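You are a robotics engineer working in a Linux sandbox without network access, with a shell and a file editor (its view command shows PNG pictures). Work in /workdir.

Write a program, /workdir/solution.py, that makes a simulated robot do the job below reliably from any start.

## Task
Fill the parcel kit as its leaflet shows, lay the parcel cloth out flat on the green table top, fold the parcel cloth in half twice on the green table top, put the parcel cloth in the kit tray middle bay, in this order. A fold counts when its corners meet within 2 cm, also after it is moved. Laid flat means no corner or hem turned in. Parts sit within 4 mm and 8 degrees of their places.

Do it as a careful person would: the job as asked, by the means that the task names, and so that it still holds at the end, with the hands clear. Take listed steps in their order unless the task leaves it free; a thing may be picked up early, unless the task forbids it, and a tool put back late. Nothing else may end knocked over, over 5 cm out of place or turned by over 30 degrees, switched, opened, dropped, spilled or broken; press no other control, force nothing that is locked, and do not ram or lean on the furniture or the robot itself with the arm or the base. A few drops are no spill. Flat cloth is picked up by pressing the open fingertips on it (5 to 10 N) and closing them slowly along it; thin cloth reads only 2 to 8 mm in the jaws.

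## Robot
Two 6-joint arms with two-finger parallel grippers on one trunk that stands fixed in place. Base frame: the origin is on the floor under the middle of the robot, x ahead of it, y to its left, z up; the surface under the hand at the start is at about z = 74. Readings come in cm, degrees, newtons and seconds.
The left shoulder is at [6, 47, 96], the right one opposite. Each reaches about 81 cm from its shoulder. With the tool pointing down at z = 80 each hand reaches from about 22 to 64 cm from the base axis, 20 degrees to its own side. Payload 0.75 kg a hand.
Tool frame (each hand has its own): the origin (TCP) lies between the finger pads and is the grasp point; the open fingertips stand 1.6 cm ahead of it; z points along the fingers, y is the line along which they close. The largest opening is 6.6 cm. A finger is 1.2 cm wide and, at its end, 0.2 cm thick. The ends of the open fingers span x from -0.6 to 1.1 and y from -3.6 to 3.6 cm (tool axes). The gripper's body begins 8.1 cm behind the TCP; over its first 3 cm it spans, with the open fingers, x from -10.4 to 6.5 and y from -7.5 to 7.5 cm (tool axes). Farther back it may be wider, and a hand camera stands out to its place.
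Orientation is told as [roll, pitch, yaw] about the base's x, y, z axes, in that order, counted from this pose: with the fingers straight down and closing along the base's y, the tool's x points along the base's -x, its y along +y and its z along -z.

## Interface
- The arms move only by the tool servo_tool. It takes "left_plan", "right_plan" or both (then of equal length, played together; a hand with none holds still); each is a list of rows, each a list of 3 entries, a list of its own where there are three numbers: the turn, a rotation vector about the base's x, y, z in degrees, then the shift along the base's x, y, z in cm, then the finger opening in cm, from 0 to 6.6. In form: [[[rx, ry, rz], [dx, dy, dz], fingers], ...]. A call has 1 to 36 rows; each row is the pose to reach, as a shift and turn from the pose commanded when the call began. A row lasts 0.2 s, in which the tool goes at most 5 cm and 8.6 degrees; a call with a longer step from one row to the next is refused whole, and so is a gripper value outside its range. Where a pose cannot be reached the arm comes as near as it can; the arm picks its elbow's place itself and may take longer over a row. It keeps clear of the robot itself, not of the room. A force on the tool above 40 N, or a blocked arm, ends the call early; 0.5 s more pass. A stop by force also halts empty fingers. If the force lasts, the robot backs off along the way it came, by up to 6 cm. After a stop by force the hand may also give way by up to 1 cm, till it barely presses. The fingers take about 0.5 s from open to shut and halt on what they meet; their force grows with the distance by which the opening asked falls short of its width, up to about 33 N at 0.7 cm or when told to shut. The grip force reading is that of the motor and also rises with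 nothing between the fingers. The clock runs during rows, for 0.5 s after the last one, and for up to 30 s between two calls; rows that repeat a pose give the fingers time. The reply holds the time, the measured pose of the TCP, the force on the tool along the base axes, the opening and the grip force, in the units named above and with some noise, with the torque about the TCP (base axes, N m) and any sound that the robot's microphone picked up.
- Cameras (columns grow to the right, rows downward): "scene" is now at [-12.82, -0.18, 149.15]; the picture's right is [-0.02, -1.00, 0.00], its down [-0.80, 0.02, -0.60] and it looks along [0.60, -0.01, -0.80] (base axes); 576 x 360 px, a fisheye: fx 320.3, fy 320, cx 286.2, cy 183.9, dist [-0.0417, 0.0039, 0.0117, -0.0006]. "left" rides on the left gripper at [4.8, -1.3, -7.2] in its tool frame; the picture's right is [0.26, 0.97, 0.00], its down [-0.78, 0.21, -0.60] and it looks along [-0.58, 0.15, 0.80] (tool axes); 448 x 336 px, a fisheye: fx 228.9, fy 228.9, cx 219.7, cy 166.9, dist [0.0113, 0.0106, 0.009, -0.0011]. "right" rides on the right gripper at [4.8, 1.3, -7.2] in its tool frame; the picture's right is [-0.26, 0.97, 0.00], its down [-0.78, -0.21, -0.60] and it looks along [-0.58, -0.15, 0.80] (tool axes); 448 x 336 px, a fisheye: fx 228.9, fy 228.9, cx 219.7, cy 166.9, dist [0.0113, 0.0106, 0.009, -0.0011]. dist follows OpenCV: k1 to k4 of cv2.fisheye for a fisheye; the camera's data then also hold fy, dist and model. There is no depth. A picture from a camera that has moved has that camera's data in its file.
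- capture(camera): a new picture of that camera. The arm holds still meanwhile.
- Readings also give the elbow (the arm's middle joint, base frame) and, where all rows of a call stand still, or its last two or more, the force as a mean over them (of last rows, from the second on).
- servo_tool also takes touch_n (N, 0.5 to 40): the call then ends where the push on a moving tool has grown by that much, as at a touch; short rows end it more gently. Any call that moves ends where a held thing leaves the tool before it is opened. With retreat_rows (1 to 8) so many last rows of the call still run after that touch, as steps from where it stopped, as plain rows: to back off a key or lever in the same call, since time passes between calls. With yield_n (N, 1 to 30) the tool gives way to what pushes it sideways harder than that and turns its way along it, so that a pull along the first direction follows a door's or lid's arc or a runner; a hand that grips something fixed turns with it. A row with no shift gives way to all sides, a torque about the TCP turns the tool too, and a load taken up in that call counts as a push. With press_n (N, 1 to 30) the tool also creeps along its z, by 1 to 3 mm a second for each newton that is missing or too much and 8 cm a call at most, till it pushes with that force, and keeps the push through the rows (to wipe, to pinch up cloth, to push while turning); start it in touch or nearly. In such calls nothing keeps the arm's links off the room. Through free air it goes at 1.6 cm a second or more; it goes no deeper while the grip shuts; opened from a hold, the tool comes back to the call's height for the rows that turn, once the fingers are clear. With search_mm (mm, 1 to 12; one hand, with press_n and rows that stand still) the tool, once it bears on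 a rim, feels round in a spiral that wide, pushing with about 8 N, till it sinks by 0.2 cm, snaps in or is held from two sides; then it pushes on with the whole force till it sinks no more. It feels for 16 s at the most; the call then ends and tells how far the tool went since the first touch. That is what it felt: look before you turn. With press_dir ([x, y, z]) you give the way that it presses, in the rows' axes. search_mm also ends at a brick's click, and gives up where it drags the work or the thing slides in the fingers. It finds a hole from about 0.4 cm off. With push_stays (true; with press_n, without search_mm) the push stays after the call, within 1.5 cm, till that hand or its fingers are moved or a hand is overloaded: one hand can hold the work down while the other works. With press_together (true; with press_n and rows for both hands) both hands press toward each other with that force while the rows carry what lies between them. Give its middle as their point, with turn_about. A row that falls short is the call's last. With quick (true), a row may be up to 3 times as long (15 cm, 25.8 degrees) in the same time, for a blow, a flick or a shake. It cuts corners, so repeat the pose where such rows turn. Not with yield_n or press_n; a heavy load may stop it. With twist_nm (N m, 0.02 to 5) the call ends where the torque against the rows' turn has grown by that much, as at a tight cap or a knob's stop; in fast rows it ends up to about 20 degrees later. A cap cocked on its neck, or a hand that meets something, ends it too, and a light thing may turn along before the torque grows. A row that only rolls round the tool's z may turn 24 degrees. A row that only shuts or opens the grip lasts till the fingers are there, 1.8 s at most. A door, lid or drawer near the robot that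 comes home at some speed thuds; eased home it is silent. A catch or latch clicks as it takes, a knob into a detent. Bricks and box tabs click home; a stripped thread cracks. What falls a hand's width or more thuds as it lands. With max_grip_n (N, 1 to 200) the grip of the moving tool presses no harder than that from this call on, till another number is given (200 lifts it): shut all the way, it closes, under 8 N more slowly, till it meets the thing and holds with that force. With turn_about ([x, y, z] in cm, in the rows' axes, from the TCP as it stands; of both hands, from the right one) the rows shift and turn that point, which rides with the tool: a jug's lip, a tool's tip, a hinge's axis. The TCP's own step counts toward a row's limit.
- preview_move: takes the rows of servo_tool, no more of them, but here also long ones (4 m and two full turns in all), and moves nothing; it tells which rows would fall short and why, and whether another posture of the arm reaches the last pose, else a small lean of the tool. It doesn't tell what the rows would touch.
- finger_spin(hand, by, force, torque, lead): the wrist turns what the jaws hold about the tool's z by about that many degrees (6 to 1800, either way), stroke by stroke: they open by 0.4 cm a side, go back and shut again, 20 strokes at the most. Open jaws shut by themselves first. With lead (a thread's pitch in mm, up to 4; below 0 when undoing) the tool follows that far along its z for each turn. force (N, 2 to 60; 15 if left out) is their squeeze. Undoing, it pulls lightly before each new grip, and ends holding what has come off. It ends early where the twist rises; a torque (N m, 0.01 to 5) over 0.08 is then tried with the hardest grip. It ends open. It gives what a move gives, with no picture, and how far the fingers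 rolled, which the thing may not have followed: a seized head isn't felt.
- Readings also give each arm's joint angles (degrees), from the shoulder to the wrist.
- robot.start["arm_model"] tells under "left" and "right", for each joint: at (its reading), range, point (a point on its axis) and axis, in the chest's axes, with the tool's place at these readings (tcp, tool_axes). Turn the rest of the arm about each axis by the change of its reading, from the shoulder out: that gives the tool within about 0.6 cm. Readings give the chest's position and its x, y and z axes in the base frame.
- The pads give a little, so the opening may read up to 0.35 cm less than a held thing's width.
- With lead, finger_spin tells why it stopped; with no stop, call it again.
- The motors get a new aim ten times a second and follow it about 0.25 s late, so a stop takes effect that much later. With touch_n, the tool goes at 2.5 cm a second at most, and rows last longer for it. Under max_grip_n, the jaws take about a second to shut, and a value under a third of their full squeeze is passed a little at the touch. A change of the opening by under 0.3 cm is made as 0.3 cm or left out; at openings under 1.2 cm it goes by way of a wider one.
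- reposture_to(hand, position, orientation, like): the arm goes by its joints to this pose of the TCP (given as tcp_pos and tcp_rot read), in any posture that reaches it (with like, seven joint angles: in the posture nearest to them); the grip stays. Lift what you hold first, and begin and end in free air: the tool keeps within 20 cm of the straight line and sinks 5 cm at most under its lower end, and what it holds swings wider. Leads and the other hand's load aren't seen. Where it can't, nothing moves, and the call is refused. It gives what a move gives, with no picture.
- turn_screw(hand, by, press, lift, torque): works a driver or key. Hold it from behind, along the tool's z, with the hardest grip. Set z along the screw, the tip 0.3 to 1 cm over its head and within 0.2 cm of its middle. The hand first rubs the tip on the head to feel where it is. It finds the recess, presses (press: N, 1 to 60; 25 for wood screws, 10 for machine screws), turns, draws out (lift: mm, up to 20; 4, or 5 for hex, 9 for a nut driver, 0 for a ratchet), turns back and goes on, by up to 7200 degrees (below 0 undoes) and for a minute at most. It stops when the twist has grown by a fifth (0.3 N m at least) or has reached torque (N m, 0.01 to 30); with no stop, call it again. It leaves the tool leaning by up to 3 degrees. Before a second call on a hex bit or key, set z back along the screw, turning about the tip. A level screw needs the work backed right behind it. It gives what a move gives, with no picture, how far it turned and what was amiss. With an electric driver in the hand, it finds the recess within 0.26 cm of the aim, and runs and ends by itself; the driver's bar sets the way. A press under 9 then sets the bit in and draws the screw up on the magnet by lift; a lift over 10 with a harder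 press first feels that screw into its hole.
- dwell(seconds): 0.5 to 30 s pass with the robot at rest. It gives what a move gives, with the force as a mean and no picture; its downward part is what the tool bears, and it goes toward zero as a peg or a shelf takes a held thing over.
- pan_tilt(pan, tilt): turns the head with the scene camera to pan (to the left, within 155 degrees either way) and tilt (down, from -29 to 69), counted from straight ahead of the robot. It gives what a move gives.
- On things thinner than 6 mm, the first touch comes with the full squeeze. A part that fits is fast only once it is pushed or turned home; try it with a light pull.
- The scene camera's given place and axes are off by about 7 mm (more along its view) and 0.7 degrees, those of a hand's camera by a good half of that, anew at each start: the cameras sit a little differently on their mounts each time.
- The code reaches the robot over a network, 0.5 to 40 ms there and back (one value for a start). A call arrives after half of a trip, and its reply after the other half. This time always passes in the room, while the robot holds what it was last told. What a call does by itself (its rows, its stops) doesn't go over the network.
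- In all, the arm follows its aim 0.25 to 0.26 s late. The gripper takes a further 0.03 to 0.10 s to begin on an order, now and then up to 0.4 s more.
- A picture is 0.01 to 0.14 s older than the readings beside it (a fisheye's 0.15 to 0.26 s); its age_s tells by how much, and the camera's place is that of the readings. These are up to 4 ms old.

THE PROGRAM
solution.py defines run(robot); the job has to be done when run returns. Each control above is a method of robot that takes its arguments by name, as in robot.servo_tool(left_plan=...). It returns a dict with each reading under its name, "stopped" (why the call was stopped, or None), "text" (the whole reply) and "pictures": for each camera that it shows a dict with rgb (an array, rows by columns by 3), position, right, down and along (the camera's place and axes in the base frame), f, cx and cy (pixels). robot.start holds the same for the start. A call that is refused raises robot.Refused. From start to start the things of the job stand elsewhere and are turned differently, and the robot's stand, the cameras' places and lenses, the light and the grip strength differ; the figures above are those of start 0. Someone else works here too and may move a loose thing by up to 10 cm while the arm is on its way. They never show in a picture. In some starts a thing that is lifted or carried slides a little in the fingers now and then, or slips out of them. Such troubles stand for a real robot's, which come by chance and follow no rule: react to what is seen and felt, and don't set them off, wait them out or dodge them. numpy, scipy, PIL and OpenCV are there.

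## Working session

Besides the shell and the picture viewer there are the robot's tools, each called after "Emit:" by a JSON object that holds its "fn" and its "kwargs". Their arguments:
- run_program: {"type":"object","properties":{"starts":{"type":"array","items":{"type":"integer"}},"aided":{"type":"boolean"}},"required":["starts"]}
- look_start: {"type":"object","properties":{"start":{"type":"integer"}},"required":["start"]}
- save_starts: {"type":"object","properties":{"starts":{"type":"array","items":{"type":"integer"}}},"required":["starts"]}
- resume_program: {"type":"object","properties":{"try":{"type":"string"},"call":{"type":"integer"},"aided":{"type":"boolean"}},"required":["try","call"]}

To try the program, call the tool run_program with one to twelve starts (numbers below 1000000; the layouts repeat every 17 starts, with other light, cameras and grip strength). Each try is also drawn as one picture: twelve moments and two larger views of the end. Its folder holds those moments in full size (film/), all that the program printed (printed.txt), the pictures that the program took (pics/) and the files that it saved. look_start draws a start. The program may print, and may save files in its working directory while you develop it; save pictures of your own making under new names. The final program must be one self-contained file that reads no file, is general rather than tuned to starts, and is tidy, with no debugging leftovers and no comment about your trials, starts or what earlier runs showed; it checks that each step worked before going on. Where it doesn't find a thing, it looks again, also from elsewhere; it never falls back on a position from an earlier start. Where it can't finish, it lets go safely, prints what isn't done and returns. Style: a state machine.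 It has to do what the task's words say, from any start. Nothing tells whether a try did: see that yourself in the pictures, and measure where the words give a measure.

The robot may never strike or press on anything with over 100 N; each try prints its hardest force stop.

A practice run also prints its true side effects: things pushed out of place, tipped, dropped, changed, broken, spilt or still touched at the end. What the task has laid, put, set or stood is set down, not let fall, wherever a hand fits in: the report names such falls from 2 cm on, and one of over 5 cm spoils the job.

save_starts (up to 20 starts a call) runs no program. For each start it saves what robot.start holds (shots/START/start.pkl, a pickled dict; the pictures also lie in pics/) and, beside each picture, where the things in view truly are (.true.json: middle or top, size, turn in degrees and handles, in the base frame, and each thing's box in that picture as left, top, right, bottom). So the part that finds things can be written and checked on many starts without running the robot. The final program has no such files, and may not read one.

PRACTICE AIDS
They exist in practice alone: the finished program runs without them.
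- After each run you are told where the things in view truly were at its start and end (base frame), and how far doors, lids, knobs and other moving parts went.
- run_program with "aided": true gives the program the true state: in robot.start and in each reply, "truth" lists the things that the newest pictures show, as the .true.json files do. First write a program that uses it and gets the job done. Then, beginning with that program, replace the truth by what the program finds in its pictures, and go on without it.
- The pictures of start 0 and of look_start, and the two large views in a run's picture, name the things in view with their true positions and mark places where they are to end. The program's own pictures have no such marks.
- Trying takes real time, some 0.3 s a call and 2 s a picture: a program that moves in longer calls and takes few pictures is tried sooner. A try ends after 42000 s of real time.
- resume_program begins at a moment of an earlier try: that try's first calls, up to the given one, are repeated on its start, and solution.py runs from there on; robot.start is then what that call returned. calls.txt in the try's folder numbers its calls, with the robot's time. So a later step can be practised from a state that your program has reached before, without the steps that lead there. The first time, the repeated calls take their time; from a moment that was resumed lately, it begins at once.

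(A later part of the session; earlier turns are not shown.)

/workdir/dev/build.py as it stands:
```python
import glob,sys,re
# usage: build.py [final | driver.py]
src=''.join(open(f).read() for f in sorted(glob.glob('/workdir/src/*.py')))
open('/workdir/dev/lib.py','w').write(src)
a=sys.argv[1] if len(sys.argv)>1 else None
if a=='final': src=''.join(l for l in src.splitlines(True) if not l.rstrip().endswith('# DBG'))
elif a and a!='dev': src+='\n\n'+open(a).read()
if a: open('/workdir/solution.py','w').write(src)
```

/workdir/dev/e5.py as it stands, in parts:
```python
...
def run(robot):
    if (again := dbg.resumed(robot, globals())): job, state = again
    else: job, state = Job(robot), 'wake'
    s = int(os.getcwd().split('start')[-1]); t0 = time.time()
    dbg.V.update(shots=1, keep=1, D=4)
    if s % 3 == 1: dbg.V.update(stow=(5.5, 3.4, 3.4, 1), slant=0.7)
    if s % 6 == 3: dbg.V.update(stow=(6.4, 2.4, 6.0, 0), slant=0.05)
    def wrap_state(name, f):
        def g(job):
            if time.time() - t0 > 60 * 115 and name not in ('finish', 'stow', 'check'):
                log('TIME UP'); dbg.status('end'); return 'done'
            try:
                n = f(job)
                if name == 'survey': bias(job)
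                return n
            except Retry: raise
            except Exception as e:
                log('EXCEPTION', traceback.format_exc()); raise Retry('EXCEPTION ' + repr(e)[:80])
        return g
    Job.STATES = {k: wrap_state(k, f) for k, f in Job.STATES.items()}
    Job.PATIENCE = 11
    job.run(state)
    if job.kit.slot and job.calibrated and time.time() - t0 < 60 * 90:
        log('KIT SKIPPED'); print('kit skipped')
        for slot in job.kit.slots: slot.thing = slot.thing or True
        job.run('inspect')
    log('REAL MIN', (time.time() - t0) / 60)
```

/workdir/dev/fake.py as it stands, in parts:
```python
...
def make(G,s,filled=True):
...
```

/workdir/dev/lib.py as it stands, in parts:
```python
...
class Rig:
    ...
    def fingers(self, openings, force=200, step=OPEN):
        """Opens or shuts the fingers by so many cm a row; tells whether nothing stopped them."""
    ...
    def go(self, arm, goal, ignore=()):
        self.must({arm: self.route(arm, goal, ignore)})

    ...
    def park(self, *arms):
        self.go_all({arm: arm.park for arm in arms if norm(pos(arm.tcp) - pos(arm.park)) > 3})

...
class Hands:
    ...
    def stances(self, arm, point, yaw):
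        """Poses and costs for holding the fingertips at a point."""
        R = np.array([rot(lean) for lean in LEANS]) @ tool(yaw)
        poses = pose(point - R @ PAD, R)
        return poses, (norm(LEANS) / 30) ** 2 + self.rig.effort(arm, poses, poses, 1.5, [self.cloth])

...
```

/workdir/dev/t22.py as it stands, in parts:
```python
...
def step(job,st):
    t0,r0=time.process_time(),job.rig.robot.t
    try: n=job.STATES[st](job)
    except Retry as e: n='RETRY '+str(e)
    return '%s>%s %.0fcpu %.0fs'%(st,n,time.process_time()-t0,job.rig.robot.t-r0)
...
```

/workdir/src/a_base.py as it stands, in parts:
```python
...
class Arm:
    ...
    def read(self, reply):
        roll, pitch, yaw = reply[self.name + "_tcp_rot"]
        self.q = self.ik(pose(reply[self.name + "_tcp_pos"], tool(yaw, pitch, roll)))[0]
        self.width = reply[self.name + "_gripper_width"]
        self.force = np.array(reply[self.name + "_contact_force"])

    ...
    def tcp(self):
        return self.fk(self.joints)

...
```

```bash
cd /workdir && export OMP_NUM_THREADS=1; cat > dev/t26.py <<'EOF'
# fetch and put_down on the stand-in
import sys; sys.argv=[sys.argv[0],'[]']+sys.argv[1:]; exec(open('/workdir/dev/t22.py').read())
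for s in eval(sys.argv[2]):
    job=fake.make(G,s); R=job.rig.robot; c=job.cloth; out=[]
    t=next(t for t in R.truth if t['name']=='parcel cloth'); P=np.array(t['corners']+t['own_corners'])[:,:2]; R.poly=cv2.convexHull(np.float32(P))[:,0]
    step(job,'inspect')
    for r in (1,6): c.rounds=r; out.append(step(job,'fetch')); step(job,'inspect')
    for case in ({'left':(35,22,106),'right':(35,-14,106)},{'left':(28,20,114)},{'right':(30,-12,110)},{'right':(35,c.wall-15,100)},{'left':(45,20,81),'right':(45,-5,81)}):
        job.rig.park(*job.rig.arms)
        for n,p in case.items():
            a=getattr(job.rig,n); poses,costs=c.hands.stances(a,np.array(p,float),0); job.rig.go(a,poses[costs.argmin()]); job.rig.fingers({a:0})
        out.append(step(job,'regain')+str([getattr(job.rig,n).tcp[:3,3].round().tolist() for n in case]))
    print(s,out)
EOF
(timeout 560 python3 dev/t22.py "range(10,17)" fold > /tmp/o1 2>&1 & timeout 560 python3 dev/t26.py "[0,4,5,12]" > /tmp/o2 2>&1; wait); cat /tmp/o1 /tmp/o2 | grep -v "not flat" | cut -c1-520
```

```text
== 10 front 17.9 board 56.1 wall -22.4
  fold>inspect 1cpu 49s [((45, 45), [25.0, 5.0], 4.2)] 1 tilts [[24, 4]] [[4, 0]]
  fold>inspect 1cpu 49s [((25, 25), [27.5, -1.5], 5.0)] 1 tilts [[16, 0]] [[12, 16]]
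  stow>check 1cpu 41s [2.6, 1.5, 2.4, 1.9, 2.2, 2.6] [[12, 0]] check>RETRY 
== 11 front 17.9 board 52.2 wall -27.4
  fold>inspect 1cpu 47s [((45, 45), [25.0, 5.0], 6.5)] 1 tilts [[40, 12]] [[4, 0]]
  fold>inspect 2cpu 49s [((25, 25), [27.5, -1.5], 5.2)] 1 tilts [[16, 0]] [[12, 16]]
  stow>check 1cpu 41s [2.7, 1.4, 2.4, 1.8, 2.2, 2.7] [[12, 0]] check>RETRY 
== 12 front 22.0 board 61.6 wall -27.4
  fold>inspect 1cpu 53s [((45, 45), [25.7, 5.0], 4.6)] 1 tilts [[12, 0]] [[8, 4]]
  fold>inspect 1cpu 49s [((25, 25), [27.5, -1.5], 5.0)] 1 tilts [[16, 0]] [[12, 16]]
  stow>check 1cpu 41s [2.7, 1.4, 2.5, 1.8, 2.2, 2.7] [[12, 0]] check>RETRY 
== 13 front 17.9 board 53.1 wall -32.4
  fold>inspect 1cpu 47s [((45, 45), [25.0, 5.0], 5.3)] 1 tilts [[32, 4]] [[4, 0]]
  fold>inspect 1cpu 49s [((25, 25), [27.5, -1.5], 5.2)] 1 tilts [[16, 4]] [[12, 16]]
  stow>check 1cpu 42s [2.8, 1.2, 2.5, 1.8, 2.3, 2.8] [[12, 0]] check>RETRY 
== 14 front 22.0 board 58.0 wall -27.4
  fold>inspect 1cpu 49s [((45, 45), [25.7, 5.0], 5.3)] 1 tilts [[16, 12]] [[8, 4]]
  fold>inspect 1cpu 49s [((25, 25), [27.5, -1.5], 5.2)] 1 tilts [[16, 4]] [[12, 16]]
  stow>check 1cpu 41s [2.7, 1.4, 2.5, 1.8, 2.2, 2.7] [[12, 0]] check>RETRY 
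== 15 front 17.9 board 58.5 wall -32.4
  fold>inspect 1cpu 48s [((45, 45), [25.0, 5.0], 4.2)] 1 tilts [[24, 0]] [[4, 0]]
  fold>inspect 1cpu 49s [((25, 25), [27.5, -1.5], 5.0)] 1 tilts [[16, 0]] [[12, 16]]
  stow>check 1cpu 42s [2.8, 1.2, 2.5, 1.8, 2.3, 2.8] [[12, 0]] check>RETRY 
== 16 front 22.0 board 60.0 wall -27.4
  fold>inspect 1cpu 53s [((45, 45), [25.7, 5.0], 4.3)] 1 tilts [[12, 0]] [[8, 4]]
  fold>inspect 1cpu 49s [((25, 25), [27.5, -1.5], 5.0)] 1 tilts [[16, 0]] [[12, 16]]
  stow>check 1cpu 41s [2.7, 1.4, 2.5, 1.8, 2.2, 2.7] [[12, 0]] check>RETRY 
0 ['fetch>inspect 1cpu 21s', 'fetch>inspect 1cpu 25s', 'regain>inspect 0cpu 9s[[29.0, 21.0, 86.0], [29.0, -9.0, 86.0]]', 'regain>inspect 0cpu 11s[[29.0, 6.0, 86.0]]', 'regain>inspect 0cpu 11s[[29.0, 6.0, 86.0]]', 'regain>inspect 0cpu 14s[[29.0, 6.0, 86.0]]', 'regain>inspect 0cpu 6s[[29.0, 18.0, 86.0], [29.0, -7.0, 86.0]]']
4 ['fetch>inspect 1cpu 23s', 'fetch>inspect 1cpu 28s', 'regain>inspect 0cpu 9s[[29.0, 21.0, 86.0], [29.0, -9.0, 86.0]]', 'regain>inspect 0cpu 11s[[29.0, 6.0, 86.0]]', 'regain>inspect 0cpu 11s[[29.0, 6.0, 86.0]]', 'regain>inspect 0cpu 16s[[29.0, 6.0, 86.0]]', 'regain>inspect 0cpu 6s[[29.0, 19.0, 86.0], [29.0, -7.0, 86.0]]']
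5 ['fetch>inspect 2cpu 21s', 'fetch>inspect 2cpu 26s', 'regain>inspect 0cpu 9s[[29.0, 21.0, 86.0], [29.0, -9.0, 86.0]]', 'regain>inspect 0cpu 11s[[29.0, 6.0, 86.0]]', 'regain>inspect 0cpu 11s[[29.0, 6.0, 86.0]]', 'regain>inspect 0cpu 15s[[29.0, 6.0, 86.0]]', 'regain>inspect 0cpu 6s[[29.0, 18.0, 86.0], [29.0, -7.0, 86.0]]']
12 ['fetch>inspect 1cpu 22s', 'fetch>inspect 1cpu 27s', 'regain>inspect 0cpu 9s[[29.0, 21.0, 86.0], [29.0, -9.0, 86.0]]', 'regain>inspect 0cpu 11s[[29.0, 6.0, 86.0]]', 'regain>inspect 0cpu 11s[[29.0, 6.0, 86.0]]', 'regain>inspect 0cpu 15s[[29.0, 6.0, 86.0]]', 'regain>inspect 0cpu 6s[[29.0, 18.0, 86.0], [29.0, -6.0, 86.0]]']
```

```bash
cd /workdir && python3 - <<'EOF'
s=open('dev/e5.py').read()
a=s.index("    dbg.V.update(shots=1"); b=s.index("    def wrap_state")
s=s[:a]+'''    dbg.V.update({'shots': 1, 'keep': 1, 'go on': 1, 'true behind': 1})
    k = [34, 35, 36, 37, 39, 41, 42, 44, 46, 47, 48, 50].index(s)
    P = ((0, (1.4, 4.5)), (45, (1.3, 1.3)), (90, (2.6, 1.4)))
    dbg.V.update(stow=P[k % 3:] + P[:k % 3], undo=(6, 6, 3.5, 6)[k % 4])
    if k % 4 == 1: dbg.V.update(angles=((22, 45, 0), (12, 25, 0)))
    if k % 4 == 3: dbg.V.update(angles=((45, 22, 0), (45, 25, 0)))
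    log('VARIANT', dbg.V)
'''+s[b:]
s=s.replace("60 * 115","60 * 120").replace("Job.PATIENCE = 11","Job.PATIENCE = 13").replace("log('REAL MIN', (time.time() - t0) / 60)","log('REAL MIN', (time.time() - t0) / 60, 'cpu', time.process_time())")
s=s.replace("                n = f(job)\n","                n = f(job); log('did', name, 'min', (time.time() - t0) / 60)\n")
open('dev/e6.py','w').write(s)
EOF
python3 dev/build.py dev/e6.py; python3 -c "import ast;ast.parse(open('solution.py').read())"; tail -45 solution.py | head -30
rm -rf src_015; cp -r src src_015
```

```text
# dev driver: whole job, with variants, error capture and a real-time cap
import os, time, traceback
def bias(job):
    A, B = [], []
    for t in job.finder.parts:
        c = [np.array(u['centre']) for u in dbg.STATE.get('truth') or [] if u['name'] == t.shape.name]
        if t.T is not None and c:
            c = min(c, key=lambda p: norm(p - t.middle))
            if norm(c - t.middle) < 2.5: A.append(c[:2]); B.append(t.middle[:2])
    if len(A) > 3:
        A, B = np.array(A), np.array(B); a, b = A - A.mean(0), B - B.mean(0)
        ang = np.degrees(np.arctan2((a[:, 0] * b[:, 1] - a[:, 1] * b[:, 0]).sum(), (a * b).sum()))
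        R = turn(2, ang); dbg.BIAS[0] = pose(np.r_[B.mean(0), 0] - R @ np.r_[A.mean(0), 0], R); log('BIAS', len(A), ang, B.mean(0) - A.mean(0))
def run(robot):
    if (again := dbg.resumed(robot, globals())): job, state = again
    else: job, state = Job(robot), 'wake'
    s = int(os.getcwd().split('start')[-1]); t0 = time.time()
    dbg.V.update({'shots': 1, 'keep': 1, 'go on': 1, 'true behind': 1})
    k = [34, 35, 36, 37, 39, 41, 42, 44, 46, 47, 48, 50].index(s)
    P = ((0, (1.4, 4.5)), (45, (1.3, 1.3)), (90, (2.6, 1.4)))
    dbg.V.update(stow=P[k % 3:] + P[:k % 3], undo=(6, 6, 3.5, 6)[k % 4])
    if k % 4 == 1: dbg.V.update(angles=((22, 45, 0), (12, 25, 0)))
    if k % 4 == 3: dbg.V.update(angles=((45, 22, 0), (45, 25, 0)))
    log('VARIANT', dbg.V)
    def wrap_state(name, f):
        def g(job):
            if time.time() - t0 > 60 * 120 and name not in ('finish', 'stow', 'check'):
                log('TIME UP'); dbg.status('end'); return 'done'
            try:
```

Emit:
{"fn": "run_program", "kwargs": {"starts": [34,35,36,37,39,41,42,44,46,47,48,50], "aided": true}}

```text
start 34: the program ran to its end; ended at 1168 s after 609 calls; force stops 0; side effects: none; picture: runs/015_start34/film.png
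truly, at the start (base frame, cm): black foam block middle [31.9, 47.0, 76.0], turned 25.0 degrees; pink foam block middle [37.4, 27.6, 76.0], turned -78.0 degrees; thread reel middle [31.7, 17.3, 77.1], turned -95.0 degrees; gum bottle middle [49.0, -13.1, 77.9], turned -147.0 degrees; gum bottle middle [25.4, 0.3, 77.9], turned 121.0 degrees; thread reel middle [44.3, 42.9, 77.1], turned 8.0 degrees; candle middle [20.9, 21.1, 78.2], turned -86.0 degrees; wax stick middle [23.5, 11.9, 74.8], turned -105.0 degrees; parcel seal middle [37.6, 17.2, 78.2], turned 145.0 degrees; wax stick middle [32.1, -0.3, 74.8], turned -114.0 degrees; candle middle [42.1, -8.7, 78.2], turned -118.0 degrees; parcel cloth middle [46.1, 7.1, 75.7], its own corners [[35.1, 14.5, 74.1], [46.9, 14.5, 74.1], [61.2, 4.0, 74.1], [42.1, -6.3, 74.1]], 32% lying open; green table top top [47.0, 0.0, 74.0], turned -90.0 degrees; kit tray middle bay top [34.0, -33.0, 74.4], turned -90.0 degrees; parcel kit leaflet middle [62.2, 37.2, 87.3], turned -89.0 degrees; kit tray middle [34.0, -33.0, 75.5], turned -90.0 degrees
truly, at the end (base frame, cm): black foam block middle [33.1, -20.9, 76.4], turned 89.0 degrees; pink foam block middle [32.9, -45.7, 76.4], turned 89.0 degrees; thread reel middle [24.3, -20.9, 77.5], turned -35.0 degrees; gum bottle middle [36.1, -21.0, 78.3], turned -148.0 degrees; gum bottle middle [30.1, -20.8, 78.3], turned 60.0 degrees; thread reel middle [42.2, -21.1, 77.5], turned -82.0 degrees; candle middle [23.6, -45.6, 78.6], turned -41.0 degrees; wax stick middle [28.2, -45.6, 78.9], turned -180.0 degrees; parcel seal middle [32.8, -45.7, 78.6], turned 55.0 degrees; wax stick middle [37.6, -45.8, 78.9], turned -179.0 degrees; candle middle [42.4, -45.8, 78.6], turned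 -163.0 degrees; parcel cloth middle [27.1, 11.8, 74.8], its own corners [[27.8, 23.1, 74.6], [45.4, 17.4, 74.1], [19.9, -11.5, 74.5], [33.5, 6.8, 74.8]], 41% lying open; green table top top [47.0, 0.0, 74.0], turned -90.0 degrees; kit tray middle bay top [33.1, -33.3, 74.4], turned -91.0 degrees; kit tray middle [33.1, -33.3, 75.5], turned -91.0 degrees
the cloth is not flat yet: it measures 23.4 by 25.7 cm
the cloth is not flat yet: a side is not straight
fold: the tail of the cloth does not lie down flat
the cloth is not flat yet: it measures 20.1 by 31.0 cm
the cloth is not flat yet: it measures 21.6 by 33.7 cm
the cloth is not flat yet: it measures 21.3 by 46.9 cm
the cloth is not flat yet: a side is not straight
the cloth is not flat yet: it measures 13.8 by 17.4 cm
Not done: the cloth is not laid flat; its first fold is not made; its second fold is not made; it is not in the middle bay

start 35: the program ran to its end; ended at 936 s after 497 calls; force stops 0; side effects: none; picture: runs/015_start35/film.png
truly, at the start (base frame, cm): black foam block middle [43.4, 33.8, 76.0], turned 112.0 degrees; pink foam block middle [38.5, 21.0, 76.0], turned -90.0 degrees; thread reel middle [47.9, 7.8, 77.1], turned 174.0 degrees; gum bottle middle [61.9, 2.1, 77.9], turned 175.0 degrees; gum bottle middle [26.3, -19.1, 77.9], turned 176.0 degrees; thread reel middle [35.5, 4.4, 77.1], turned -180.0 degrees; candle middle [48.0, 14.8, 78.2], turned -116.0 degrees; wax stick middle [29.7, -11.0, 74.8], turned -60.0 degrees; parcel seal middle [43.2, -13.5, 78.2], turned -95.0 degrees; wax stick middle [31.2, 2.0, 74.8], turned -93.0 degrees; candle middle [49.1, -23.9, 78.2], turned -61.0 degrees; parcel cloth middle [49.8, -8.8, 75.8], its own corners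 [[39.7, -5.3, 74.1], [52.9, -4.4, 74.1], [65.2, -11.8, 74.1], [43.9, -18.6, 74.1]], 29% lying open; kit tray middle bay top [39.0, -43.0, 74.4], turned -90.0 degrees; kit tray middle [39.0, -43.0, 75.5], turned -90.0 degrees
truly, at the end (base frame, cm): black foam block middle [38.4, -30.8, 76.4], turned 89.0 degrees; pink foam block middle [38.3, -55.8, 76.4], turned 89.0 degrees; thread reel middle [47.5, -30.9, 77.5], turned 174.0 degrees; gum bottle middle [41.4, -30.8, 78.3], turned 81.0 degrees; gum bottle middle [35.4, -30.8, 78.3], turned 176.0 degrees; thread reel middle [29.5, -30.8, 77.5], turned 166.0 degrees; candle middle [28.9, -55.6, 78.6], turned 124.0 degrees; wax stick middle [43.0, -55.8, 78.9], turned -1.0 degrees; parcel seal middle [38.2, -55.8, 78.6], turned -154.0 degrees; wax stick middle [33.6, -55.7, 78.9], turned 89.0 degrees; candle middle [47.7, -55.9, 78.6], turned -107.0 degrees; parcel cloth middle [38.8, 9.3, 74.4], its own corners [[34.9, 24.4, 75.1], [44.8, 18.9, 74.1], [52.0, -10.7, 74.2], [23.1, -8.4, 74.1]], 78% lying open; green table top top [52.0, -10.0, 74.0], turned -90.0 degrees; kit tray middle bay top [38.4, -43.3, 74.4], turned -90.0 degrees; kit tray middle [38.4, -43.3, 75.5], turned -90.0 degrees; foam corner middle [13.6, 87.0, 75.8], turned -90.0 degrees
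the cloth is not flat yet: it measures 25.4 by 17.1 cm
spread: a move was stopped: stopped in row 11 (left hand): the held thing left the tool; the commanded pose is now the measured one
the cloth is not flat yet: it measures 26.1 by 17.7 cm
the cloth is not flat yet: a side is not straight
the cloth is not flat yet: it measures 23.9 by 44.9 cm
the cloth is not flat yet: it measures 30.0 by 29.7 cm
the cloth is not flat yet: it measures 29.1 by 34.2 cm
Not done: the cloth is not laid flat; its first fold is not made; its second fold is not made; it is not in the middle bay

start 36: the program ran to its end; ended at 880 s after 474 calls; force stops 0; side effects: none; picture: runs/015_start36/film.png
truly, at the start (base frame, cm): black foam block middle [32.3, 42.0, 76.0], turned 111.0 degrees; pink foam block middle [33.7, 26.3, 76.0], turned -101.0 degrees; thread reel middle [33.6, 12.0, 77.1], turned -100.0 degrees; gum bottle middle [25.6, -10.5, 77.9], turned -49.0 degrees; gum bottle middle [32.4, 3.3, 77.9], turned -4.0 degrees; thread reel middle [40.3, 15.9, 77.1], turned -24.0 degrees; candle middle [33.8, 18.0, 78.2], turned -54.0 degrees; wax stick middle [21.4, 7.4, 74.8], turned -69.0 degrees; parcel seal middle [32.8, -9.0, 78.2], turned -156.0 degrees; wax stick middle [27.4, 7.0, 74.8], turned -98.0 degrees; candle middle [40.1, -18.1, 78.2], turned -63.0 degrees; parcel cloth middle [47.6, -1.3, 75.6], its own corners [[36.9, 3.0, 74.1], [51.6, 6.9, 74.1], [60.7, -6.3, 74.1], [43.6, -14.5, 74.3]], 31% lying open; green table top top [47.0, -5.0, 74.0], turned -90.0 degrees; kit tray middle bay top [34.0, -38.0, 74.4], turned -90.0 degrees; kit tray middle [34.0, -38.0, 75.5], turned -90.0 degrees; parcel kit leaflet middle [61.5, 32.9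, 87.3], turned -91.0 degrees
truly, at the end (base frame, cm): black foam block middle [33.5, -25.6, 76.4], turned -90.0 degrees; pink foam block middle [33.5, -50.5, 76.4], turned 90.0 degrees; thread reel middle [42.5, -25.7, 77.5], turned -160.0 degrees; gum bottle middle [36.5, -25.7, 78.3], turned -78.0 degrees; gum bottle middle [30.4, -25.7, 78.3], turned -33.0 degrees; thread reel middle [24.5, -25.7, 77.5], turned -70.0 degrees; candle middle [24.1, -50.5, 78.6], turned -143.0 degrees; wax stick middle [38.1, -50.4, 78.9], turned -178.0 degrees; parcel seal middle [33.4, -50.4, 78.6], turned 144.0 degrees; wax stick middle [28.7, -50.4, 78.9], turned -179.0 degrees; candle middle [42.9, -50.5, 78.6], turned -107.0 degrees; parcel cloth middle [31.4, 9.3, 74.3], its own corners [[20.4, 29.9, 74.1], [46.2, 28.7, 74.1], [44.0, -11.9, 74.8], [21.3, -10.8, 74.1]], 87% lying open; green table top top [47.0, -5.0, 74.0], turned -90.0 degrees; kit tray middle bay top [33.6, -38.1, 74.4], turned -90.0 degrees; kit tray middle [33.6, -38.1, 75.5], turned -90.0 degrees
the cloth is not flat yet: it measures 20.9 by 23.2 cm
spread: a move was stopped: stopped in row 11 (left hand): the held thing left the tool; the commanded pose is now the measured one
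the cloth is not flat yet: it measures 21.2 by 23.5 cm
spread: a move was stopped: stopped in row 10 (left hand): the held thing left the tool; the commanded pose is now the measured one
the cloth is not flat yet: it measures 22.4 by 24.0 cm
the cloth is not flat yet: it measures 27.2 by 40.9 cm
the cloth is not flat yet: a side is not straight
Not done: the cloth is not laid flat; its first fold is not made; its second fold is not made; it is not in the middle bay

start 37: the program ran to its end; ended at 930 s after 489 calls; force stops 0; side effects: none; picture: runs/015_start37/film.png
truly, at the start (base frame, cm): black foam block middle [38.5, 30.0, 76.0], turned -82.0 degrees; pink foam block middle [33.2, 17.3, 76.0], turned -87.0 degrees; thread reel middle [36.3, 5.9, 77.1], turned 78.0 degrees; gum bottle middle [35.8, -22.2, 77.9], turned -14.0 degrees; gum bottle middle [25.3, -24.5, 77.9], turned 9.0 degrees; thread reel middle [50.0, 10.5, 77.1], turned -76.0 degrees; candle middle [24.9, 7.0, 78.2], turned -88.0 degrees; wax stick middle [20.5, -5.8, 74.8], turned -104.0 degrees; parcel seal middle [35.0, -13.2, 78.2], turned -97.0 degrees; wax stick middle [29.3, -1.7, 74.8], turned -125.0 degrees; candle middle [34.7, -28.9, 78.2], turned -58.0 degrees; parcel cloth middle [48.1, -9.7, 75.9], its own corners [[36.3, -4.2, 74.1], [50.5, -5.1, 74.1], [65.4, -6.2, 74.1], [46.7, -25.4, 74.1]], 35% lying open; green table top top [47.0, -15.0, 74.0], turned -90.0 degrees; kit tray middle bay top [34.0, -48.0, 74.4], turned -90.0 degrees; kit tray middle [34.0, -48.0, 75.5], turned -90.0 degrees; parcel kit leaflet middle [63.7, 20.5, 87.3], turned -90.0 degrees
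truly, at the end (base frame, cm): black foam block middle [34.0, -35.6, 76.4], turned -91.0 degrees; pink foam block middle [33.4, -60.5, 76.4], turned 89.0 degrees; thread reel middle [25.1, -35.5, 77.5], turned -28.0 degrees; gum bottle middle [37.0, -35.7, 78.3], turned -47.0 degrees; gum bottle middle [31.1, -35.6, 78.3], turned -23.0 degrees; thread reel middle [43.0, -35.8, 77.5], turned -153.0 degrees; candle middle [24.1, -60.3, 78.6], turned 165.0 degrees; wax stick middle [38.1, -60.6, 78.9], turned 92.0 degrees; parcel seal middle [33.3, -60.5, 78.6], turned -173.0 degrees; wax stick middle [28.6, -60.4, 78.9], turned 180.0 degrees; candle middle [42.8, -60.6, 78.6], turned -104.0 degrees; parcel cloth middle [36.5, 6.3, 74.3], its own corners [[28.9, 23.0, 75.2], [23.9, -4.8, 74.3], [26.9, -9.0, 74.7], [30.4, 19.1, 74.7]], 52% lying open; green table top top [47.0, -15.0, 74.0], turned -90.0 degrees; kit tray middle bay top [33.7, -48.1, 74.4], turned -91.0 degrees; kit tray middle [33.7, -48.1, 75.5], turned -91.0 degrees; folded orange t-shirt middle [30.1, 84.2, 77.5], turned -89.0 degrees
take: the fingers shut to 0.0 cm, not on the wax stick
the cloth is not flat yet: it measures 28.0 by 22.2 cm
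fold: a move was stopped: the arm fell short
fold: a move was stopped: the arm fell short
fold: the hands cannot carry the cloth that way
the cloth is not flat yet: it measures 20.7 by 29.9 cm
spread: a move was stopped: stopped in row 9 (left hand): the held thing left the tool; the commanded pose is now the measured one
the cloth is not flat yet: it measures 20.4 by 29.9 cm
Not done: the cloth is not laid flat; its first fold is not made; its second fold is not made; it is not in the middle bay

start 39: the program ran to its end; ended at 974 s after 548 calls; force stops 0; side effects: none; picture: runs/015_start39/film.png
truly, at the start (base frame, cm): black foam block middle [33.0, 23.9, 76.0], turned -80.0 degrees; pink foam block middle [32.8, 12.7, 76.0], turned -84.0 degrees; thread reel middle [30.7, 2.5, 77.1], turned 83.0 degrees; gum bottle middle [22.6, -16.5, 77.9], turned -58.0 degrees; gum bottle middle [24.3, -25.6, 77.9], turned 27.0 degrees; thread reel middle [37.9, 34.9, 77.1], turned 47.0 degrees; candle middle [27.1, -5.0, 78.2], turned -80.0 degrees; wax stick middle [20.2, -2.3, 74.8], turned -81.0 degrees; parcel seal middle [38.4, -29.4, 78.2], turned 10.0 degrees; wax stick middle [32.7, -18.0, 74.8], turned -103.0 degrees; candle middle [28.3, -17.1, 78.2], turned -99.0 degrees; parcel cloth middle [46.9, -6.4, 76.0], its own corners [[37.2, -3.4, 74.1], [48.6, 1.3, 75.8], [61.5, -9.3, 74.1], [43.2, -18.3, 74.1]], 27% lying open; green table top top [47.0, -15.0, 74.0], turned -90.0 degrees; kit tray middle bay top [34.0, -48.0, 74.4], turned -90.0 degrees; kit tray middle [34.0, -48.0, 75.5], turned -90.0 degrees; parcel kit leaflet middle [59.1, 18.5, 87.3], turned -94.0 degrees
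truly, at the end (base frame, cm): black foam block middle [33.5, -35.6, 76.4], turned 90.0 degrees; pink foam block middle [33.4, -60.4, 76.4], turned 90.0 degrees; thread reel middle [42.6, -35.6, 77.5], turned 38.0 degrees; gum bottle middle [30.5, -35.6, 78.3], turned -88.0 degrees; gum bottle middle [36.6, -35.7, 78.3], turned -3.0 degrees; thread reel middle [24.6, -35.6, 77.5], turned -28.0 degrees; candle middle [24.0, -60.3, 78.6], turned 176.0 degrees; wax stick middle [28.7, -60.4, 78.9], turned 1.0 degrees; parcel seal middle [33.4, -60.5, 78.6], turned -95.0 degrees; wax stick middle [38.1, -60.4, 78.9], turned 92.0 degrees; candle middle [42.8, -60.4, 78.6], turned -174.0 degrees; parcel cloth middle [33.0, 9.5, 74.2], its own corners [[18.7, 30.0, 74.1], [47.6, 29.5, 74.1], [47.5, -11.1, 74.8], [18.3, -10.8, 74.4]], 97% lying open; green table top top [47.0, -15.0, 74.0], turned -90.0 degrees; kit tray middle bay top [33.6, -48.0, 74.4], turned -90.0 degrees; kit tray middle [33.6, -48.0, 75.5], turned -90.0 degrees; folded orange t-shirt middle [30.1, 84.2, 77.5], turned -89.0 degrees
the cloth is not flat yet: it measures 25.6 by 18.1 cm
the cloth is not flat yet: it measures 28.0 by 36.2 cm
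the cloth is not flat yet: it measures 27.8 by 41.1 cm
the cloth is not flat yet: a corner is turned in
fold: a move was stopped: the arm fell short
fold: a move was stopped: the arm fell short
fold: a move was stopped: the arm fell short
fold: a move was stopped: the arm fell short
fold: a move was stopped: the arm fell short
Not done: its first fold is not made; its second fold is not made; it is not in the middle bay

start 41: the program ran to its end; ended at 871 s after 456 calls; force stops 0; side effects: none; picture: runs/015_start41/film.png
truly, at the start (base frame, cm): black foam block middle [29.1, 43.4, 76.0], turned -23.0 degrees; pink foam block middle [34.2, 25.1, 76.0], turned -90.0 degrees; thread reel middle [40.8, 12.4, 77.1], turned 98.0 degrees; gum bottle middle [24.6, -5.7, 77.9], turned -103.0 degrees; gum bottle middle [32.5, 9.8, 77.9], turned 120.0 degrees; thread reel middle [59.7, 11.6, 77.1], turned 127.0 degrees; candle middle [33.5, 19.4, 78.2], turned -105.0 degrees; wax stick middle [33.8, -7.0, 74.8], turned -110.0 degrees; parcel seal middle [28.1, -11.7, 78.2], turned -44.0 degrees; wax stick middle [26.3, 6.8, 74.8], turned -66.0 degrees; candle middle [37.6, -15.5, 78.2], turned -77.0 degrees; parcel cloth middle [48.6, -4.1, 75.6], its own corners [[37.7, 1.0, 74.1], [50.1, 1.9, 74.4], [61.8, -9.3, 74.1], [43.9, -18.6, 74.1]], 32% lying open; green table top top [47.0, -5.0, 74.0], turned -90.0 degrees; kit tray middle bay top [34.0, -38.0, 74.4], turned -90.0 degrees; kit tray middle [34.0, -38.0, 75.5], turned -90.0 degrees
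truly, at the end (base frame, cm): black foam block middle [33.4, -25.6, 76.4], turned 90.0 degrees; pink foam block middle [33.6, -50.5, 76.4], turned 91.0 degrees; thread reel middle [42.4, -25.5, 77.5], turned 40.0 degrees; gum bottle middle [36.3, -25.7, 78.3], turned -118.0 degrees; gum bottle middle [30.4, -25.7, 78.3], turned 90.0 degrees; thread reel middle [24.4, -25.7, 77.5], turned -44.0 degrees; candle middle [24.1, -50.7, 78.6], turned 167.0 degrees; wax stick middle [38.2, -50.5, 78.9], turned -179.0 degrees; parcel seal middle [33.5, -50.5, 78.6], turned -118.0 degrees; wax stick middle [28.8, -50.6, 78.9], turned -179.0 degrees; candle middle [42.9, -50.5, 78.6], turned -124.0 degrees; parcel cloth middle [36.0, 10.3, 74.1], its own corners [[22.0, 30.5, 75.2], [50.6, 30.4, 74.2], [50.8, -10.6, 74.8], [22.8, -8.9, 74.1]], 97% lying open; green table top top [47.0, -5.0, 74.0], turned -90.0 degrees; kit tray middle bay top [33.6, -38.0, 74.4], turned -90.0 degrees; kit tray middle [33.6, -38.0, 75.5], turned -90.0 degrees
the cloth is not flat yet: it measures 27.1 by 20.8 cm
spread: a move was stopped: stopped in row 9 (left hand): the held thing left the tool; the commanded pose is now the measured one
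the cloth is not flat yet: it measures 22.2 by 25.2 cm
the cloth is not flat yet: a side is not straight
spread: a move was stopped: stopped in row 11 (left hand): the held thing left the tool; the commanded pose is now the measured one
the cloth is not flat yet: a corner is turned in
the cloth is not flat yet: a side is not straight
Not done: the cloth is not laid flat; its first fold is not made; its second fold is not made; it is not in the middle bay

start 42: the program ran to its end; ended at 915 s after 515 calls; force stops 0; side effects: none; picture: runs/015_start42/film.png
truly, at the start (base frame, cm): black foam block middle [35.0, 38.0, 76.0], turned 32.0 degrees; pink foam block middle [38.5, 21.0, 76.0], turned -90.0 degrees; thread reel middle [27.2, 12.9, 77.1], turned 141.0 degrees; gum bottle middle [38.2, -13.3, 77.9], turned 168.0 degrees; gum bottle middle [37.3, -5.2, 77.9], turned 167.0 degrees; thread reel middle [35.9, 1.5, 77.1], turned 98.0 degrees; candle middle [45.5, 5.7, 78.2], turned -79.0 degrees; wax stick middle [30.3, -12.7, 74.8], turned -109.0 degrees; parcel seal middle [55.1, -20.5, 78.2], turned -175.0 degrees; wax stick middle [29.9, 2.7, 74.8], turned -86.0 degrees; candle middle [40.1, -20.9, 78.2], turned -104.0 degrees; parcel cloth middle [52.0, -4.3, 75.8], its own corners [[41.2, 0.7, 74.1], [51.9, 5.8, 74.3], [65.0, -7.2, 74.1], [47.4, -17.0, 74.1]], 34% lying open; green table top top [52.0, -10.0, 74.0], turned -90.0 degrees; kit tray middle bay top [39.0, -43.0, 74.4], turned -90.0 degrees; kit tray middle [39.0, -43.0, 75.5], turned -90.0 degrees; parcel kit leaflet middle [64.7, 27.3, 87.3], turned -96.0 degrees
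truly, at the end (base frame, cm): black foam block middle [38.3, -31.2, 76.4], turned 89.0 degrees; pink foam block middle [37.5, -56.2, 76.4], turned 88.0 degrees; thread reel middle [47.4, -31.5, 77.5], turned 93.0 degrees; gum bottle middle [35.3, -31.0, 78.3], turned 121.0 degrees; gum bottle middle [41.3, -31.2, 78.3], turned 135.0 degrees; thread reel middle [29.4, -31.1, 77.5], turned 79.0 degrees; candle middle [28.0, -55.9, 78.6], turned -96.0 degrees; wax stick middle [42.3, -56.3, 78.9], turned 88.0 degrees; parcel seal middle [37.5, -56.2, 78.6], turned -133.0 degrees; wax stick middle [32.8, -56.0, 78.9], turned 89.0 degrees; candle middle [46.9, -56.4, 78.6], turned -151.0 degrees; parcel cloth middle [37.5, -44.1, 75.7], its own corners [[43.1, -35.7, 74.5], [45.9, -42.6, 74.5], [44.6, -36.8, 74.7], [39.5, -38.2, 74.5]], 18% lying open; green table top top [52.0, -10.0, 74.0], turned -90.0 degrees; kit tray middle bay top [38.0, -43.7, 74.4], turned -92.0 degrees; kit tray middle [38.0, -43.7, 75.5], turned -92.0 degrees; foam corner middle [13.6, 87.0, 75.8], turned -90.0 degrees
the cloth is not flat yet: it measures 26.2 by 23.1 cm
the cloth is not flat yet: it measures 29.6 by 52.9 cm

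start 44: the program ran to its end; ended at 914 s after 517 calls; force stops 0; side effects: none; picture: runs/015_start44/film.png
truly, at the start (base frame, cm): black foam block middle [36.9, 42.2, 76.0], turned -90.0 degrees; pink foam block middle [40.4, 28.0, 76.0], turned -75.0 degrees; thread reel middle [33.0, 11.0, 77.1], turned -89.0 degrees; gum bottle middle [22.5, -8.9, 77.9], turned -84.0 degrees; gum bottle middle [34.9, -7.2, 77.9], turned -25.0 degrees; thread reel middle [39.2, 11.1, 77.1], turned -3.0 degrees; candle middle [28.4, 18.7, 78.2], turned -121.0 degrees; wax stick middle [20.1, 1.2, 74.8], turned -77.0 degrees; parcel seal middle [37.1, -13.6, 78.2], turned -10.0 degrees; wax stick middle [26.3, 2.9, 74.8], turned -93.0 degrees; candle middle [30.5, -17.2, 78.2], turned -72.0 degrees; parcel cloth middle [46.1, -1.8, 75.7], its own corners [[36.4, 4.2, 74.1], [49.3, 4.1, 74.1], [62.0, -5.9, 74.1], [39.8, -15.1, 74.1]], 34% lying open; green table top top [47.0, -5.0, 74.0], turned -90.0 degrees; kit tray middle bay top [34.0, -38.0, 74.4], turned -90.0 degrees; kit tray middle [34.0, -38.0, 75.5], turned -90.0 degrees; parcel kit leaflet middle [64.6, 28.2, 87.3], turned -89.0 degrees
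truly, at the end (base frame, cm): black foam block middle [33.3, -25.6, 76.4], turned 90.0 degrees; pink foam block middle [33.4, -50.4, 76.4], turned -90.0 degrees; thread reel middle [42.2, -25.4, 77.5], turned -118.0 degrees; gum bottle middle [36.2, -25.6, 78.3], turned -112.0 degrees; gum bottle middle [30.4, -25.6, 78.3], turned -9.0 degrees; thread reel middle [24.2, -25.6, 77.5], turned 43.0 degrees; candle middle [42.7, -50.3, 78.6], turned -151.0 degrees; wax stick middle [19.2, 1.5, 74.8], turned 159.0 degrees; parcel seal middle [29.9, -15.4, 78.2], turned 12.0 degrees; wax stick middle [28.6, -50.4, 78.9], turned -180.0 degrees; candle middle [24.1, -50.5, 78.6], turned -135.0 degrees; parcel cloth middle [35.6, 9.2, 74.1], its own corners [[22.7, 29.9, 75.3], [50.9, 29.2, 74.5], [49.4, -11.7, 74.6], [20.0, -10.9, 74.1]], 99% lying open; green table top top [47.0, -5.0, 74.0], turned -90.0 degrees; kit tray middle bay top [33.4, -38.0, 74.4], turned -90.0 degrees; kit tray middle [33.4, -38.0, 75.5], turned -90.0 degrees
take: a move was stopped: stopped in row 5 (right hand): the held thing left the tool; the commanded pose is now the measured one
Not done: the wax stick is not in its place; the parcel seal is not in its place; the cloth is not laid flat; its first fold is not made; its second fold is not made; it is not in the middle bay
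kit skipped
the cloth is not flat yet: it measures 24.0 by 24.2 cm
the cloth is not flat yet: it measures 29.2 by 38.7 cm
the cloth is not flat yet: it measures 31.3 by 41.3 cm
spread: a move was stopped: stopped in row 9 (left hand): the held thing left the tool; the commanded pose is now the measured one
the cloth is not flat yet: it measures 31.0 by 41.3 cm
the cloth is not flat yet: it measures 31.5 by 41.4 cm
the cloth is not flat yet: it measures 31.7 by 41.4 cm
Not done: the cloth is not laid flat; its first fold is not made; its second fold is not made; it is not in the middle bay

start 46: the program ran to its end; ended at 904 s after 477 calls; force stops 0; side effects: none; picture: runs/015_start46/film.png
truly, at the start (base frame, cm): black foam block middle [45.0, 39.2, 76.0], turned -116.0 degrees; pink foam block middle [42.1, 23.9, 76.0], turned 91.0 degrees; thread reel middle [30.2, 8.1, 77.1], turned 162.0 degrees; gum bottle middle [25.1, -11.0, 77.9], turned -71.0 degrees; gum bottle middle [31.2, 15.9, 77.9], turned 106.0 degrees; thread reel middle [48.7, 12.5, 77.1], turned -43.0 degrees; candle middle [40.6, 12.1, 78.2], turned -106.0 degrees; wax stick middle [37.6, 1.9, 74.8], turned -92.0 degrees; parcel seal middle [50.5, -19.6, 78.2], turned -143.0 degrees; wax stick middle [33.3, -5.6, 74.8], turned -87.0 degrees; candle middle [38.4, -19.1, 78.2], turned -88.0 degrees; parcel cloth middle [54.6, -5.9, 75.7], its own corners [[46.3, 1.2, 74.1], [58.4, -0.5, 74.1], [68.8, -11.8, 74.1], [47.3, -19.0, 74.1]], 33% lying open; green table top top [52.0, -10.0, 74.0], turned -90.0 degrees; kit tray middle bay top [39.0, -43.0, 74.4], turned -90.0 degrees; kit tray middle [39.0, -43.0, 75.5], turned -90.0 degrees
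truly, at the end (base frame, cm): black foam block middle [38.4, -30.6, 76.4], turned 90.0 degrees; pink foam block middle [38.2, -55.5, 76.4], turned -90.0 degrees; thread reel middle [47.3, -30.7, 77.5], turned 116.0 degrees; gum bottle middle [41.3, -30.7, 78.3], turned -132.0 degrees; gum bottle middle [35.3, -30.6, 78.3], turned 15.0 degrees; thread reel middle [29.4, -30.6, 77.5], turned -103.0 degrees; candle middle [28.8, -55.4, 78.6], turned -122.0 degrees; wax stick middle [33.6, -55.4, 78.9], turned 1.0 degrees; parcel seal middle [38.2, -55.4, 78.6], turned -99.0 degrees; wax stick middle [42.9, -55.5, 78.9], turned -90.0 degrees; candle middle [47.7, -55.5, 78.6], turned -134.0 degrees; parcel cloth middle [36.6, 9.8, 74.1], its own corners [[51.2, -11.2, 74.7], [21.9, -10.2, 74.1], [22.2, 30.9, 74.1], [51.0, 30.2, 74.1]], 98% lying open; green table top top [52.0, -10.0, 74.0], turned -90.0 degrees; kit tray middle bay top [38.4, -43.1, 74.4], turned -90.0 degrees; kit tray middle [38.4, -43.1, 75.5], turned -90.0 degrees; foam corner middle [13.6, 87.0, 75.8], turned -90.0 degrees
the cloth is not flat yet: it measures 23.2 by 24.1 cm
spread: a move was stopped: stopped in row 4 (right hand): the held thing left the tool; the commanded pose is now the measured one
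the cloth is not flat yet: it measures 17.1 by 19.2 cm
the cloth is not flat yet: it measures 27.3 by 39.6 cm
the cloth is not flat yet: it measures 36.6 by 29.2 cm
the cloth is not flat yet: it measures 28.3 by 40.2 cm
Not done: the cloth is not laid flat; its first fold is not made; its second fold is not made; it is not in the middle bay

start 47: the program ran to its end; ended at 800 s after 417 calls; force stops 0; side effects: none; picture: runs/015_start47/film.png
truly, at the start (base frame, cm): black foam block middle [35.4, 33.7, 76.0], turned -70.0 degrees; pink foam block middle [34.2, 15.3, 76.0], turned -90.0 degrees; thread reel middle [23.3, 3.3, 77.1], turned -104.0 degrees; gum bottle middle [21.7, -17.8, 77.9], turned -96.0 degrees; gum bottle middle [31.2, -15.9, 77.9], turned -68.0 degrees; thread reel middle [40.5, 2.3, 77.1], turned 10.0 degrees; candle middle [27.2, 9.4, 78.2], turned -64.0 degrees; wax stick middle [24.2, -9.3, 74.8], turned -98.0 degrees; parcel seal middle [47.2, -26.3, 78.2], turned -16.0 degrees; wax stick middle [28.6, -3.6, 74.8], turned -95.0 degrees; candle middle [30.4, -28.2, 78.2], turned -122.0 degrees; parcel cloth middle [49.3, -12.6, 75.8], its own corners [[40.0, -7.3, 74.1], [52.5, -7.7, 74.1], [62.2, -18.0, 74.1], [47.2, -25.0, 74.1]], 32% lying open; green table top top [47.0, -15.0, 74.0], turned -90.0 degrees; kit tray middle bay top [34.0, -48.0, 74.4], turned -90.0 degrees; kit tray middle [34.0, -48.0, 75.5], turned -90.0 degrees
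truly, at the end (base frame, cm): black foam block middle [33.6, -35.6, 76.4], turned 90.0 degrees; pink foam block middle [33.4, -60.5, 76.4], turned 90.0 degrees; thread reel middle [42.5, -35.6, 77.5], turned -164.0 degrees; gum bottle middle [36.5, -35.6, 78.3], turned -126.0 degrees; gum bottle middle [30.6, -35.5, 78.3], turned -98.0 degrees; thread reel middle [24.6, -35.5, 77.5], turned -95.0 degrees; candle middle [24.0, -60.4, 78.6], turned -155.0 degrees; wax stick middle [38.1, -60.5, 78.9], turned -179.0 degrees; parcel seal middle [33.3, -60.4, 78.6], turned -76.0 degrees; wax stick middle [28.7, -60.5, 78.9], turned -178.0 degrees; candle middle [42.8, -60.5, 78.6], turned 178.0 degrees; parcel cloth middle [38.0, 8.2, 74.4], its own corners [[37.9, 32.7, 74.5], [23.5, 19.6, 75.0], [42.5, -15.9, 74.1], [28.7, -6.2, 75.2]], 54% lying open; green table top top [47.0, -15.0, 74.0], turned -90.0 degrees; kit tray middle bay top [33.5, -48.0, 74.4], turned -90.0 degrees; kit tray middle [33.5, -48.0, 75.5], turned -90.0 degrees; folded orange t-shirt middle [30.1, 84.2, 77.5], turned -89.0 degrees
the cloth is not flat yet: it measures 17.8 by 26.5 cm
the cloth is not flat yet: it measures 19.9 by 46.4 cm
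the cloth is not flat yet: it measures 19.9 by 48.4 cm
spread: a move was stopped: stopped in row 8 (left hand): the held thing left the tool; the commanded pose is now the measured one
the cloth is not flat yet: it measures 20.2 by 48.5 cm
the cloth is not flat yet: it measures 20.9 by 48.0 cm
spread: a move was stopped: stopped in row 10 (right hand): the held thing left the tool; the commanded pose is now the measured one
Not done: the cloth is not laid flat; its first fold is not made; its second fold is not made; it is not in the middle bay

start 48: the program ran to its end; ended at 1386 s after 541 calls; force stops 0; side effects: none; picture: runs/015_start48/film.png
truly, at the start (base frame, cm): black foam block middle [33.9, 39.2, 76.0], turned -18.0 degrees; pink foam block middle [40.1, 20.0, 76.0], turned -93.0 degrees; thread reel middle [35.8, 2.8, 77.1], turned 96.0 degrees; gum bottle middle [40.6, -11.8, 77.9], turned 53.0 degrees; gum bottle middle [50.0, -21.5, 77.9], turned 114.0 degrees; thread reel middle [50.4, 6.5, 77.1], turned 137.0 degrees; candle middle [30.2, 11.3, 78.2], turned -57.0 degrees; wax stick middle [29.9, -12.8, 74.8], turned -119.0 degrees; parcel seal middle [26.5, -23.3, 78.2], turned -70.0 degrees; wax stick middle [30.3, -1.2, 74.8], turned -88.0 degrees; candle middle [37.7, -18.5, 78.2], turned -79.0 degrees; parcel cloth middle [45.9, -5.6, 75.7], its own corners [[37.1, -0.6, 74.1], [49.9, 1.9, 75.1], [62.4, -4.8, 74.1], [40.7, -17.6, 74.4]], 31% lying open; green table top top [52.0, -10.0, 74.0], turned -90.0 degrees; kit tray middle bay top [39.0, -43.0, 74.4], turned -90.0 degrees; kit tray middle [39.0, -43.0, 75.5], turned -90.0 degrees
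truly, at the end (base frame, cm): black foam block middle [38.4, -30.6, 76.4], turned -91.0 degrees; pink foam block middle [38.2, -55.5, 76.4], turned 90.0 degrees; thread reel middle [29.5, -30.5, 77.5], turned 66.0 degrees; gum bottle middle [39.3, -15.5, 75.6], turned 103.0 degrees; gum bottle middle [35.3, -30.6, 78.3], turned 143.0 degrees; thread reel middle [47.3, -30.8, 77.5], turned 76.0 degrees; candle middle [42.2, 9.2, 75.0], turned 83.0 degrees; wax stick middle [29.9, -12.8, 74.8], turned -119.0 degrees; parcel seal middle [26.5, -23.3, 78.2], turned -70.0 degrees; wax stick middle [30.3, -1.2, 74.8], turned -148.0 degrees; candle middle [37.7, -18.6, 78.2], turned -79.0 degrees; parcel cloth middle [30.5, 17.3, 74.7], its own corners [[46.3, 36.8, 74.4], [20.7, 29.7, 74.9], [23.7, -7.8, 74.1], [33.7, 15.5, 74.1]], 43% lying open; green table top top [52.0, -10.0, 74.0], turned -90.0 degrees; kit tray middle bay top [38.3, -43.1, 74.4], turned -91.0 degrees; kit tray middle [38.3, -43.1, 75.5], turned -91.0 degrees; foam corner middle [13.6, 87.0, 75.8], turned -90.0 degrees
take: no gum bottle is in sight
take: the gum bottle is not where it was
take: no gum bottle is in sight
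take: no gum bottle is in sight
take: no gum bottle is in sight
take: no gum bottle is in sight
take: no gum bottle is in sight
Not done: the gum bottle is not in its place; the candle is not in its place; the candle is not in its place; the wax stick is not in its place; the wax stick is not in its place; the parcel seal is not in its place; the cloth is not laid flat; its first fold is not made; its second fold is not made; it is not in the middle bay
kit skipped
the cloth is not flat yet: it measures 23.9 by 19.4 cm
the cloth is not flat yet: it measures 23.2 by 50.5 cm
the cloth is not flat yet: it measures 22.9 by 51.7 cm
the cloth is not flat yet: it measures 20.8 by 44.8 cm
spread: the hands cannot carry the cloth that way
the cloth is not flat yet: it measures 14.8 by 43.4 cm
the cloth is not flat yet: it measures 20.4 by 48.8 cm
Not done: the cloth is not laid flat; its first fold is not made; its second fold is not made; it is not in the middle bay

start 50: the program ran to its end; ended at 953 s after 522 calls; force stops 0; side effects: none; picture: runs/015_start50/film.png
truly, at the start (base frame, cm): black foam block middle [38.9, 38.5, 76.0], turned 119.0 degrees; pink foam block middle [39.6, 18.9, 76.0], turned -91.0 degrees; thread reel middle [28.8, -19.0, 77.1], turned -137.0 degrees; gum bottle middle [35.3, -15.6, 77.9], turned -76.0 degrees; gum bottle middle [42.1, -21.8, 77.9], turned 29.0 degrees; thread reel middle [51.1, 12.4, 77.1], turned -103.0 degrees; candle middle [39.2, 7.7, 78.2], turned -85.0 degrees; wax stick middle [25.3, 2.3, 74.8], turned -101.0 degrees; parcel seal middle [44.9, 10.1, 78.2], turned 86.0 degrees; wax stick middle [33.5, 4.5, 74.8], turned -89.0 degrees; candle middle [34.9, -9.0, 78.2], turned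 -121.0 degrees; parcel cloth middle [50.7, -5.8, 75.7], its own corners [[41.7, -1.6, 74.1], [53.7, 2.6, 74.8], [65.0, -8.8, 74.1], [46.8, -19.1, 74.1]], 30% lying open; kit tray middle bay top [39.0, -43.0, 74.4], turned -90.0 degrees; kit tray middle [39.0, -43.0, 75.5], turned -90.0 degrees; parcel kit leaflet middle [68.6, 26.5, 87.3], turned -87.0 degrees
truly, at the end (base frame, cm): black foam block middle [38.4, -30.6, 76.4], turned -90.0 degrees; pink foam block middle [38.2, -55.7, 76.4], turned -90.0 degrees; thread reel middle [47.5, -30.6, 77.5], turned -167.0 degrees; gum bottle middle [41.4, -30.5, 78.3], turned -107.0 degrees; gum bottle middle [35.3, -30.6, 78.3], turned 14.0 degrees; thread reel middle [29.5, -30.6, 77.5], turned -165.0 degrees; candle middle [47.7, -55.7, 78.6], turned -148.0 degrees; wax stick middle [43.0, -55.6, 78.9], turned 180.0 degrees; parcel seal middle [38.2, -55.6, 78.6], turned 116.0 degrees; wax stick middle [33.6, -55.6, 78.9], turned 0.0 degrees; candle middle [28.9, -55.6, 78.6], turned 163.0 degrees; parcel cloth middle [38.0, -42.4, 75.9], its own corners [[49.1, -37.5, 74.8], [45.4, -46.0, 75.0], [50.6, -42.6, 74.5], [44.8, -40.6, 74.5]], 21% lying open; green table top top [52.0, -10.0, 74.0], turned -90.0 degrees; kit tray middle bay top [38.4, -43.1, 74.4], turned -90.0 degrees; kit tray middle [38.4, -43.1, 75.5], turned -90.0 degrees; foam corner middle [13.6, 87.0, 75.8], turned -90.0 degrees
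seat: no free way for the right arm
the cloth is not flat yet: it measures 21.2 by 22.9 cm
the cloth is not flat yet: a corner is turned in
```

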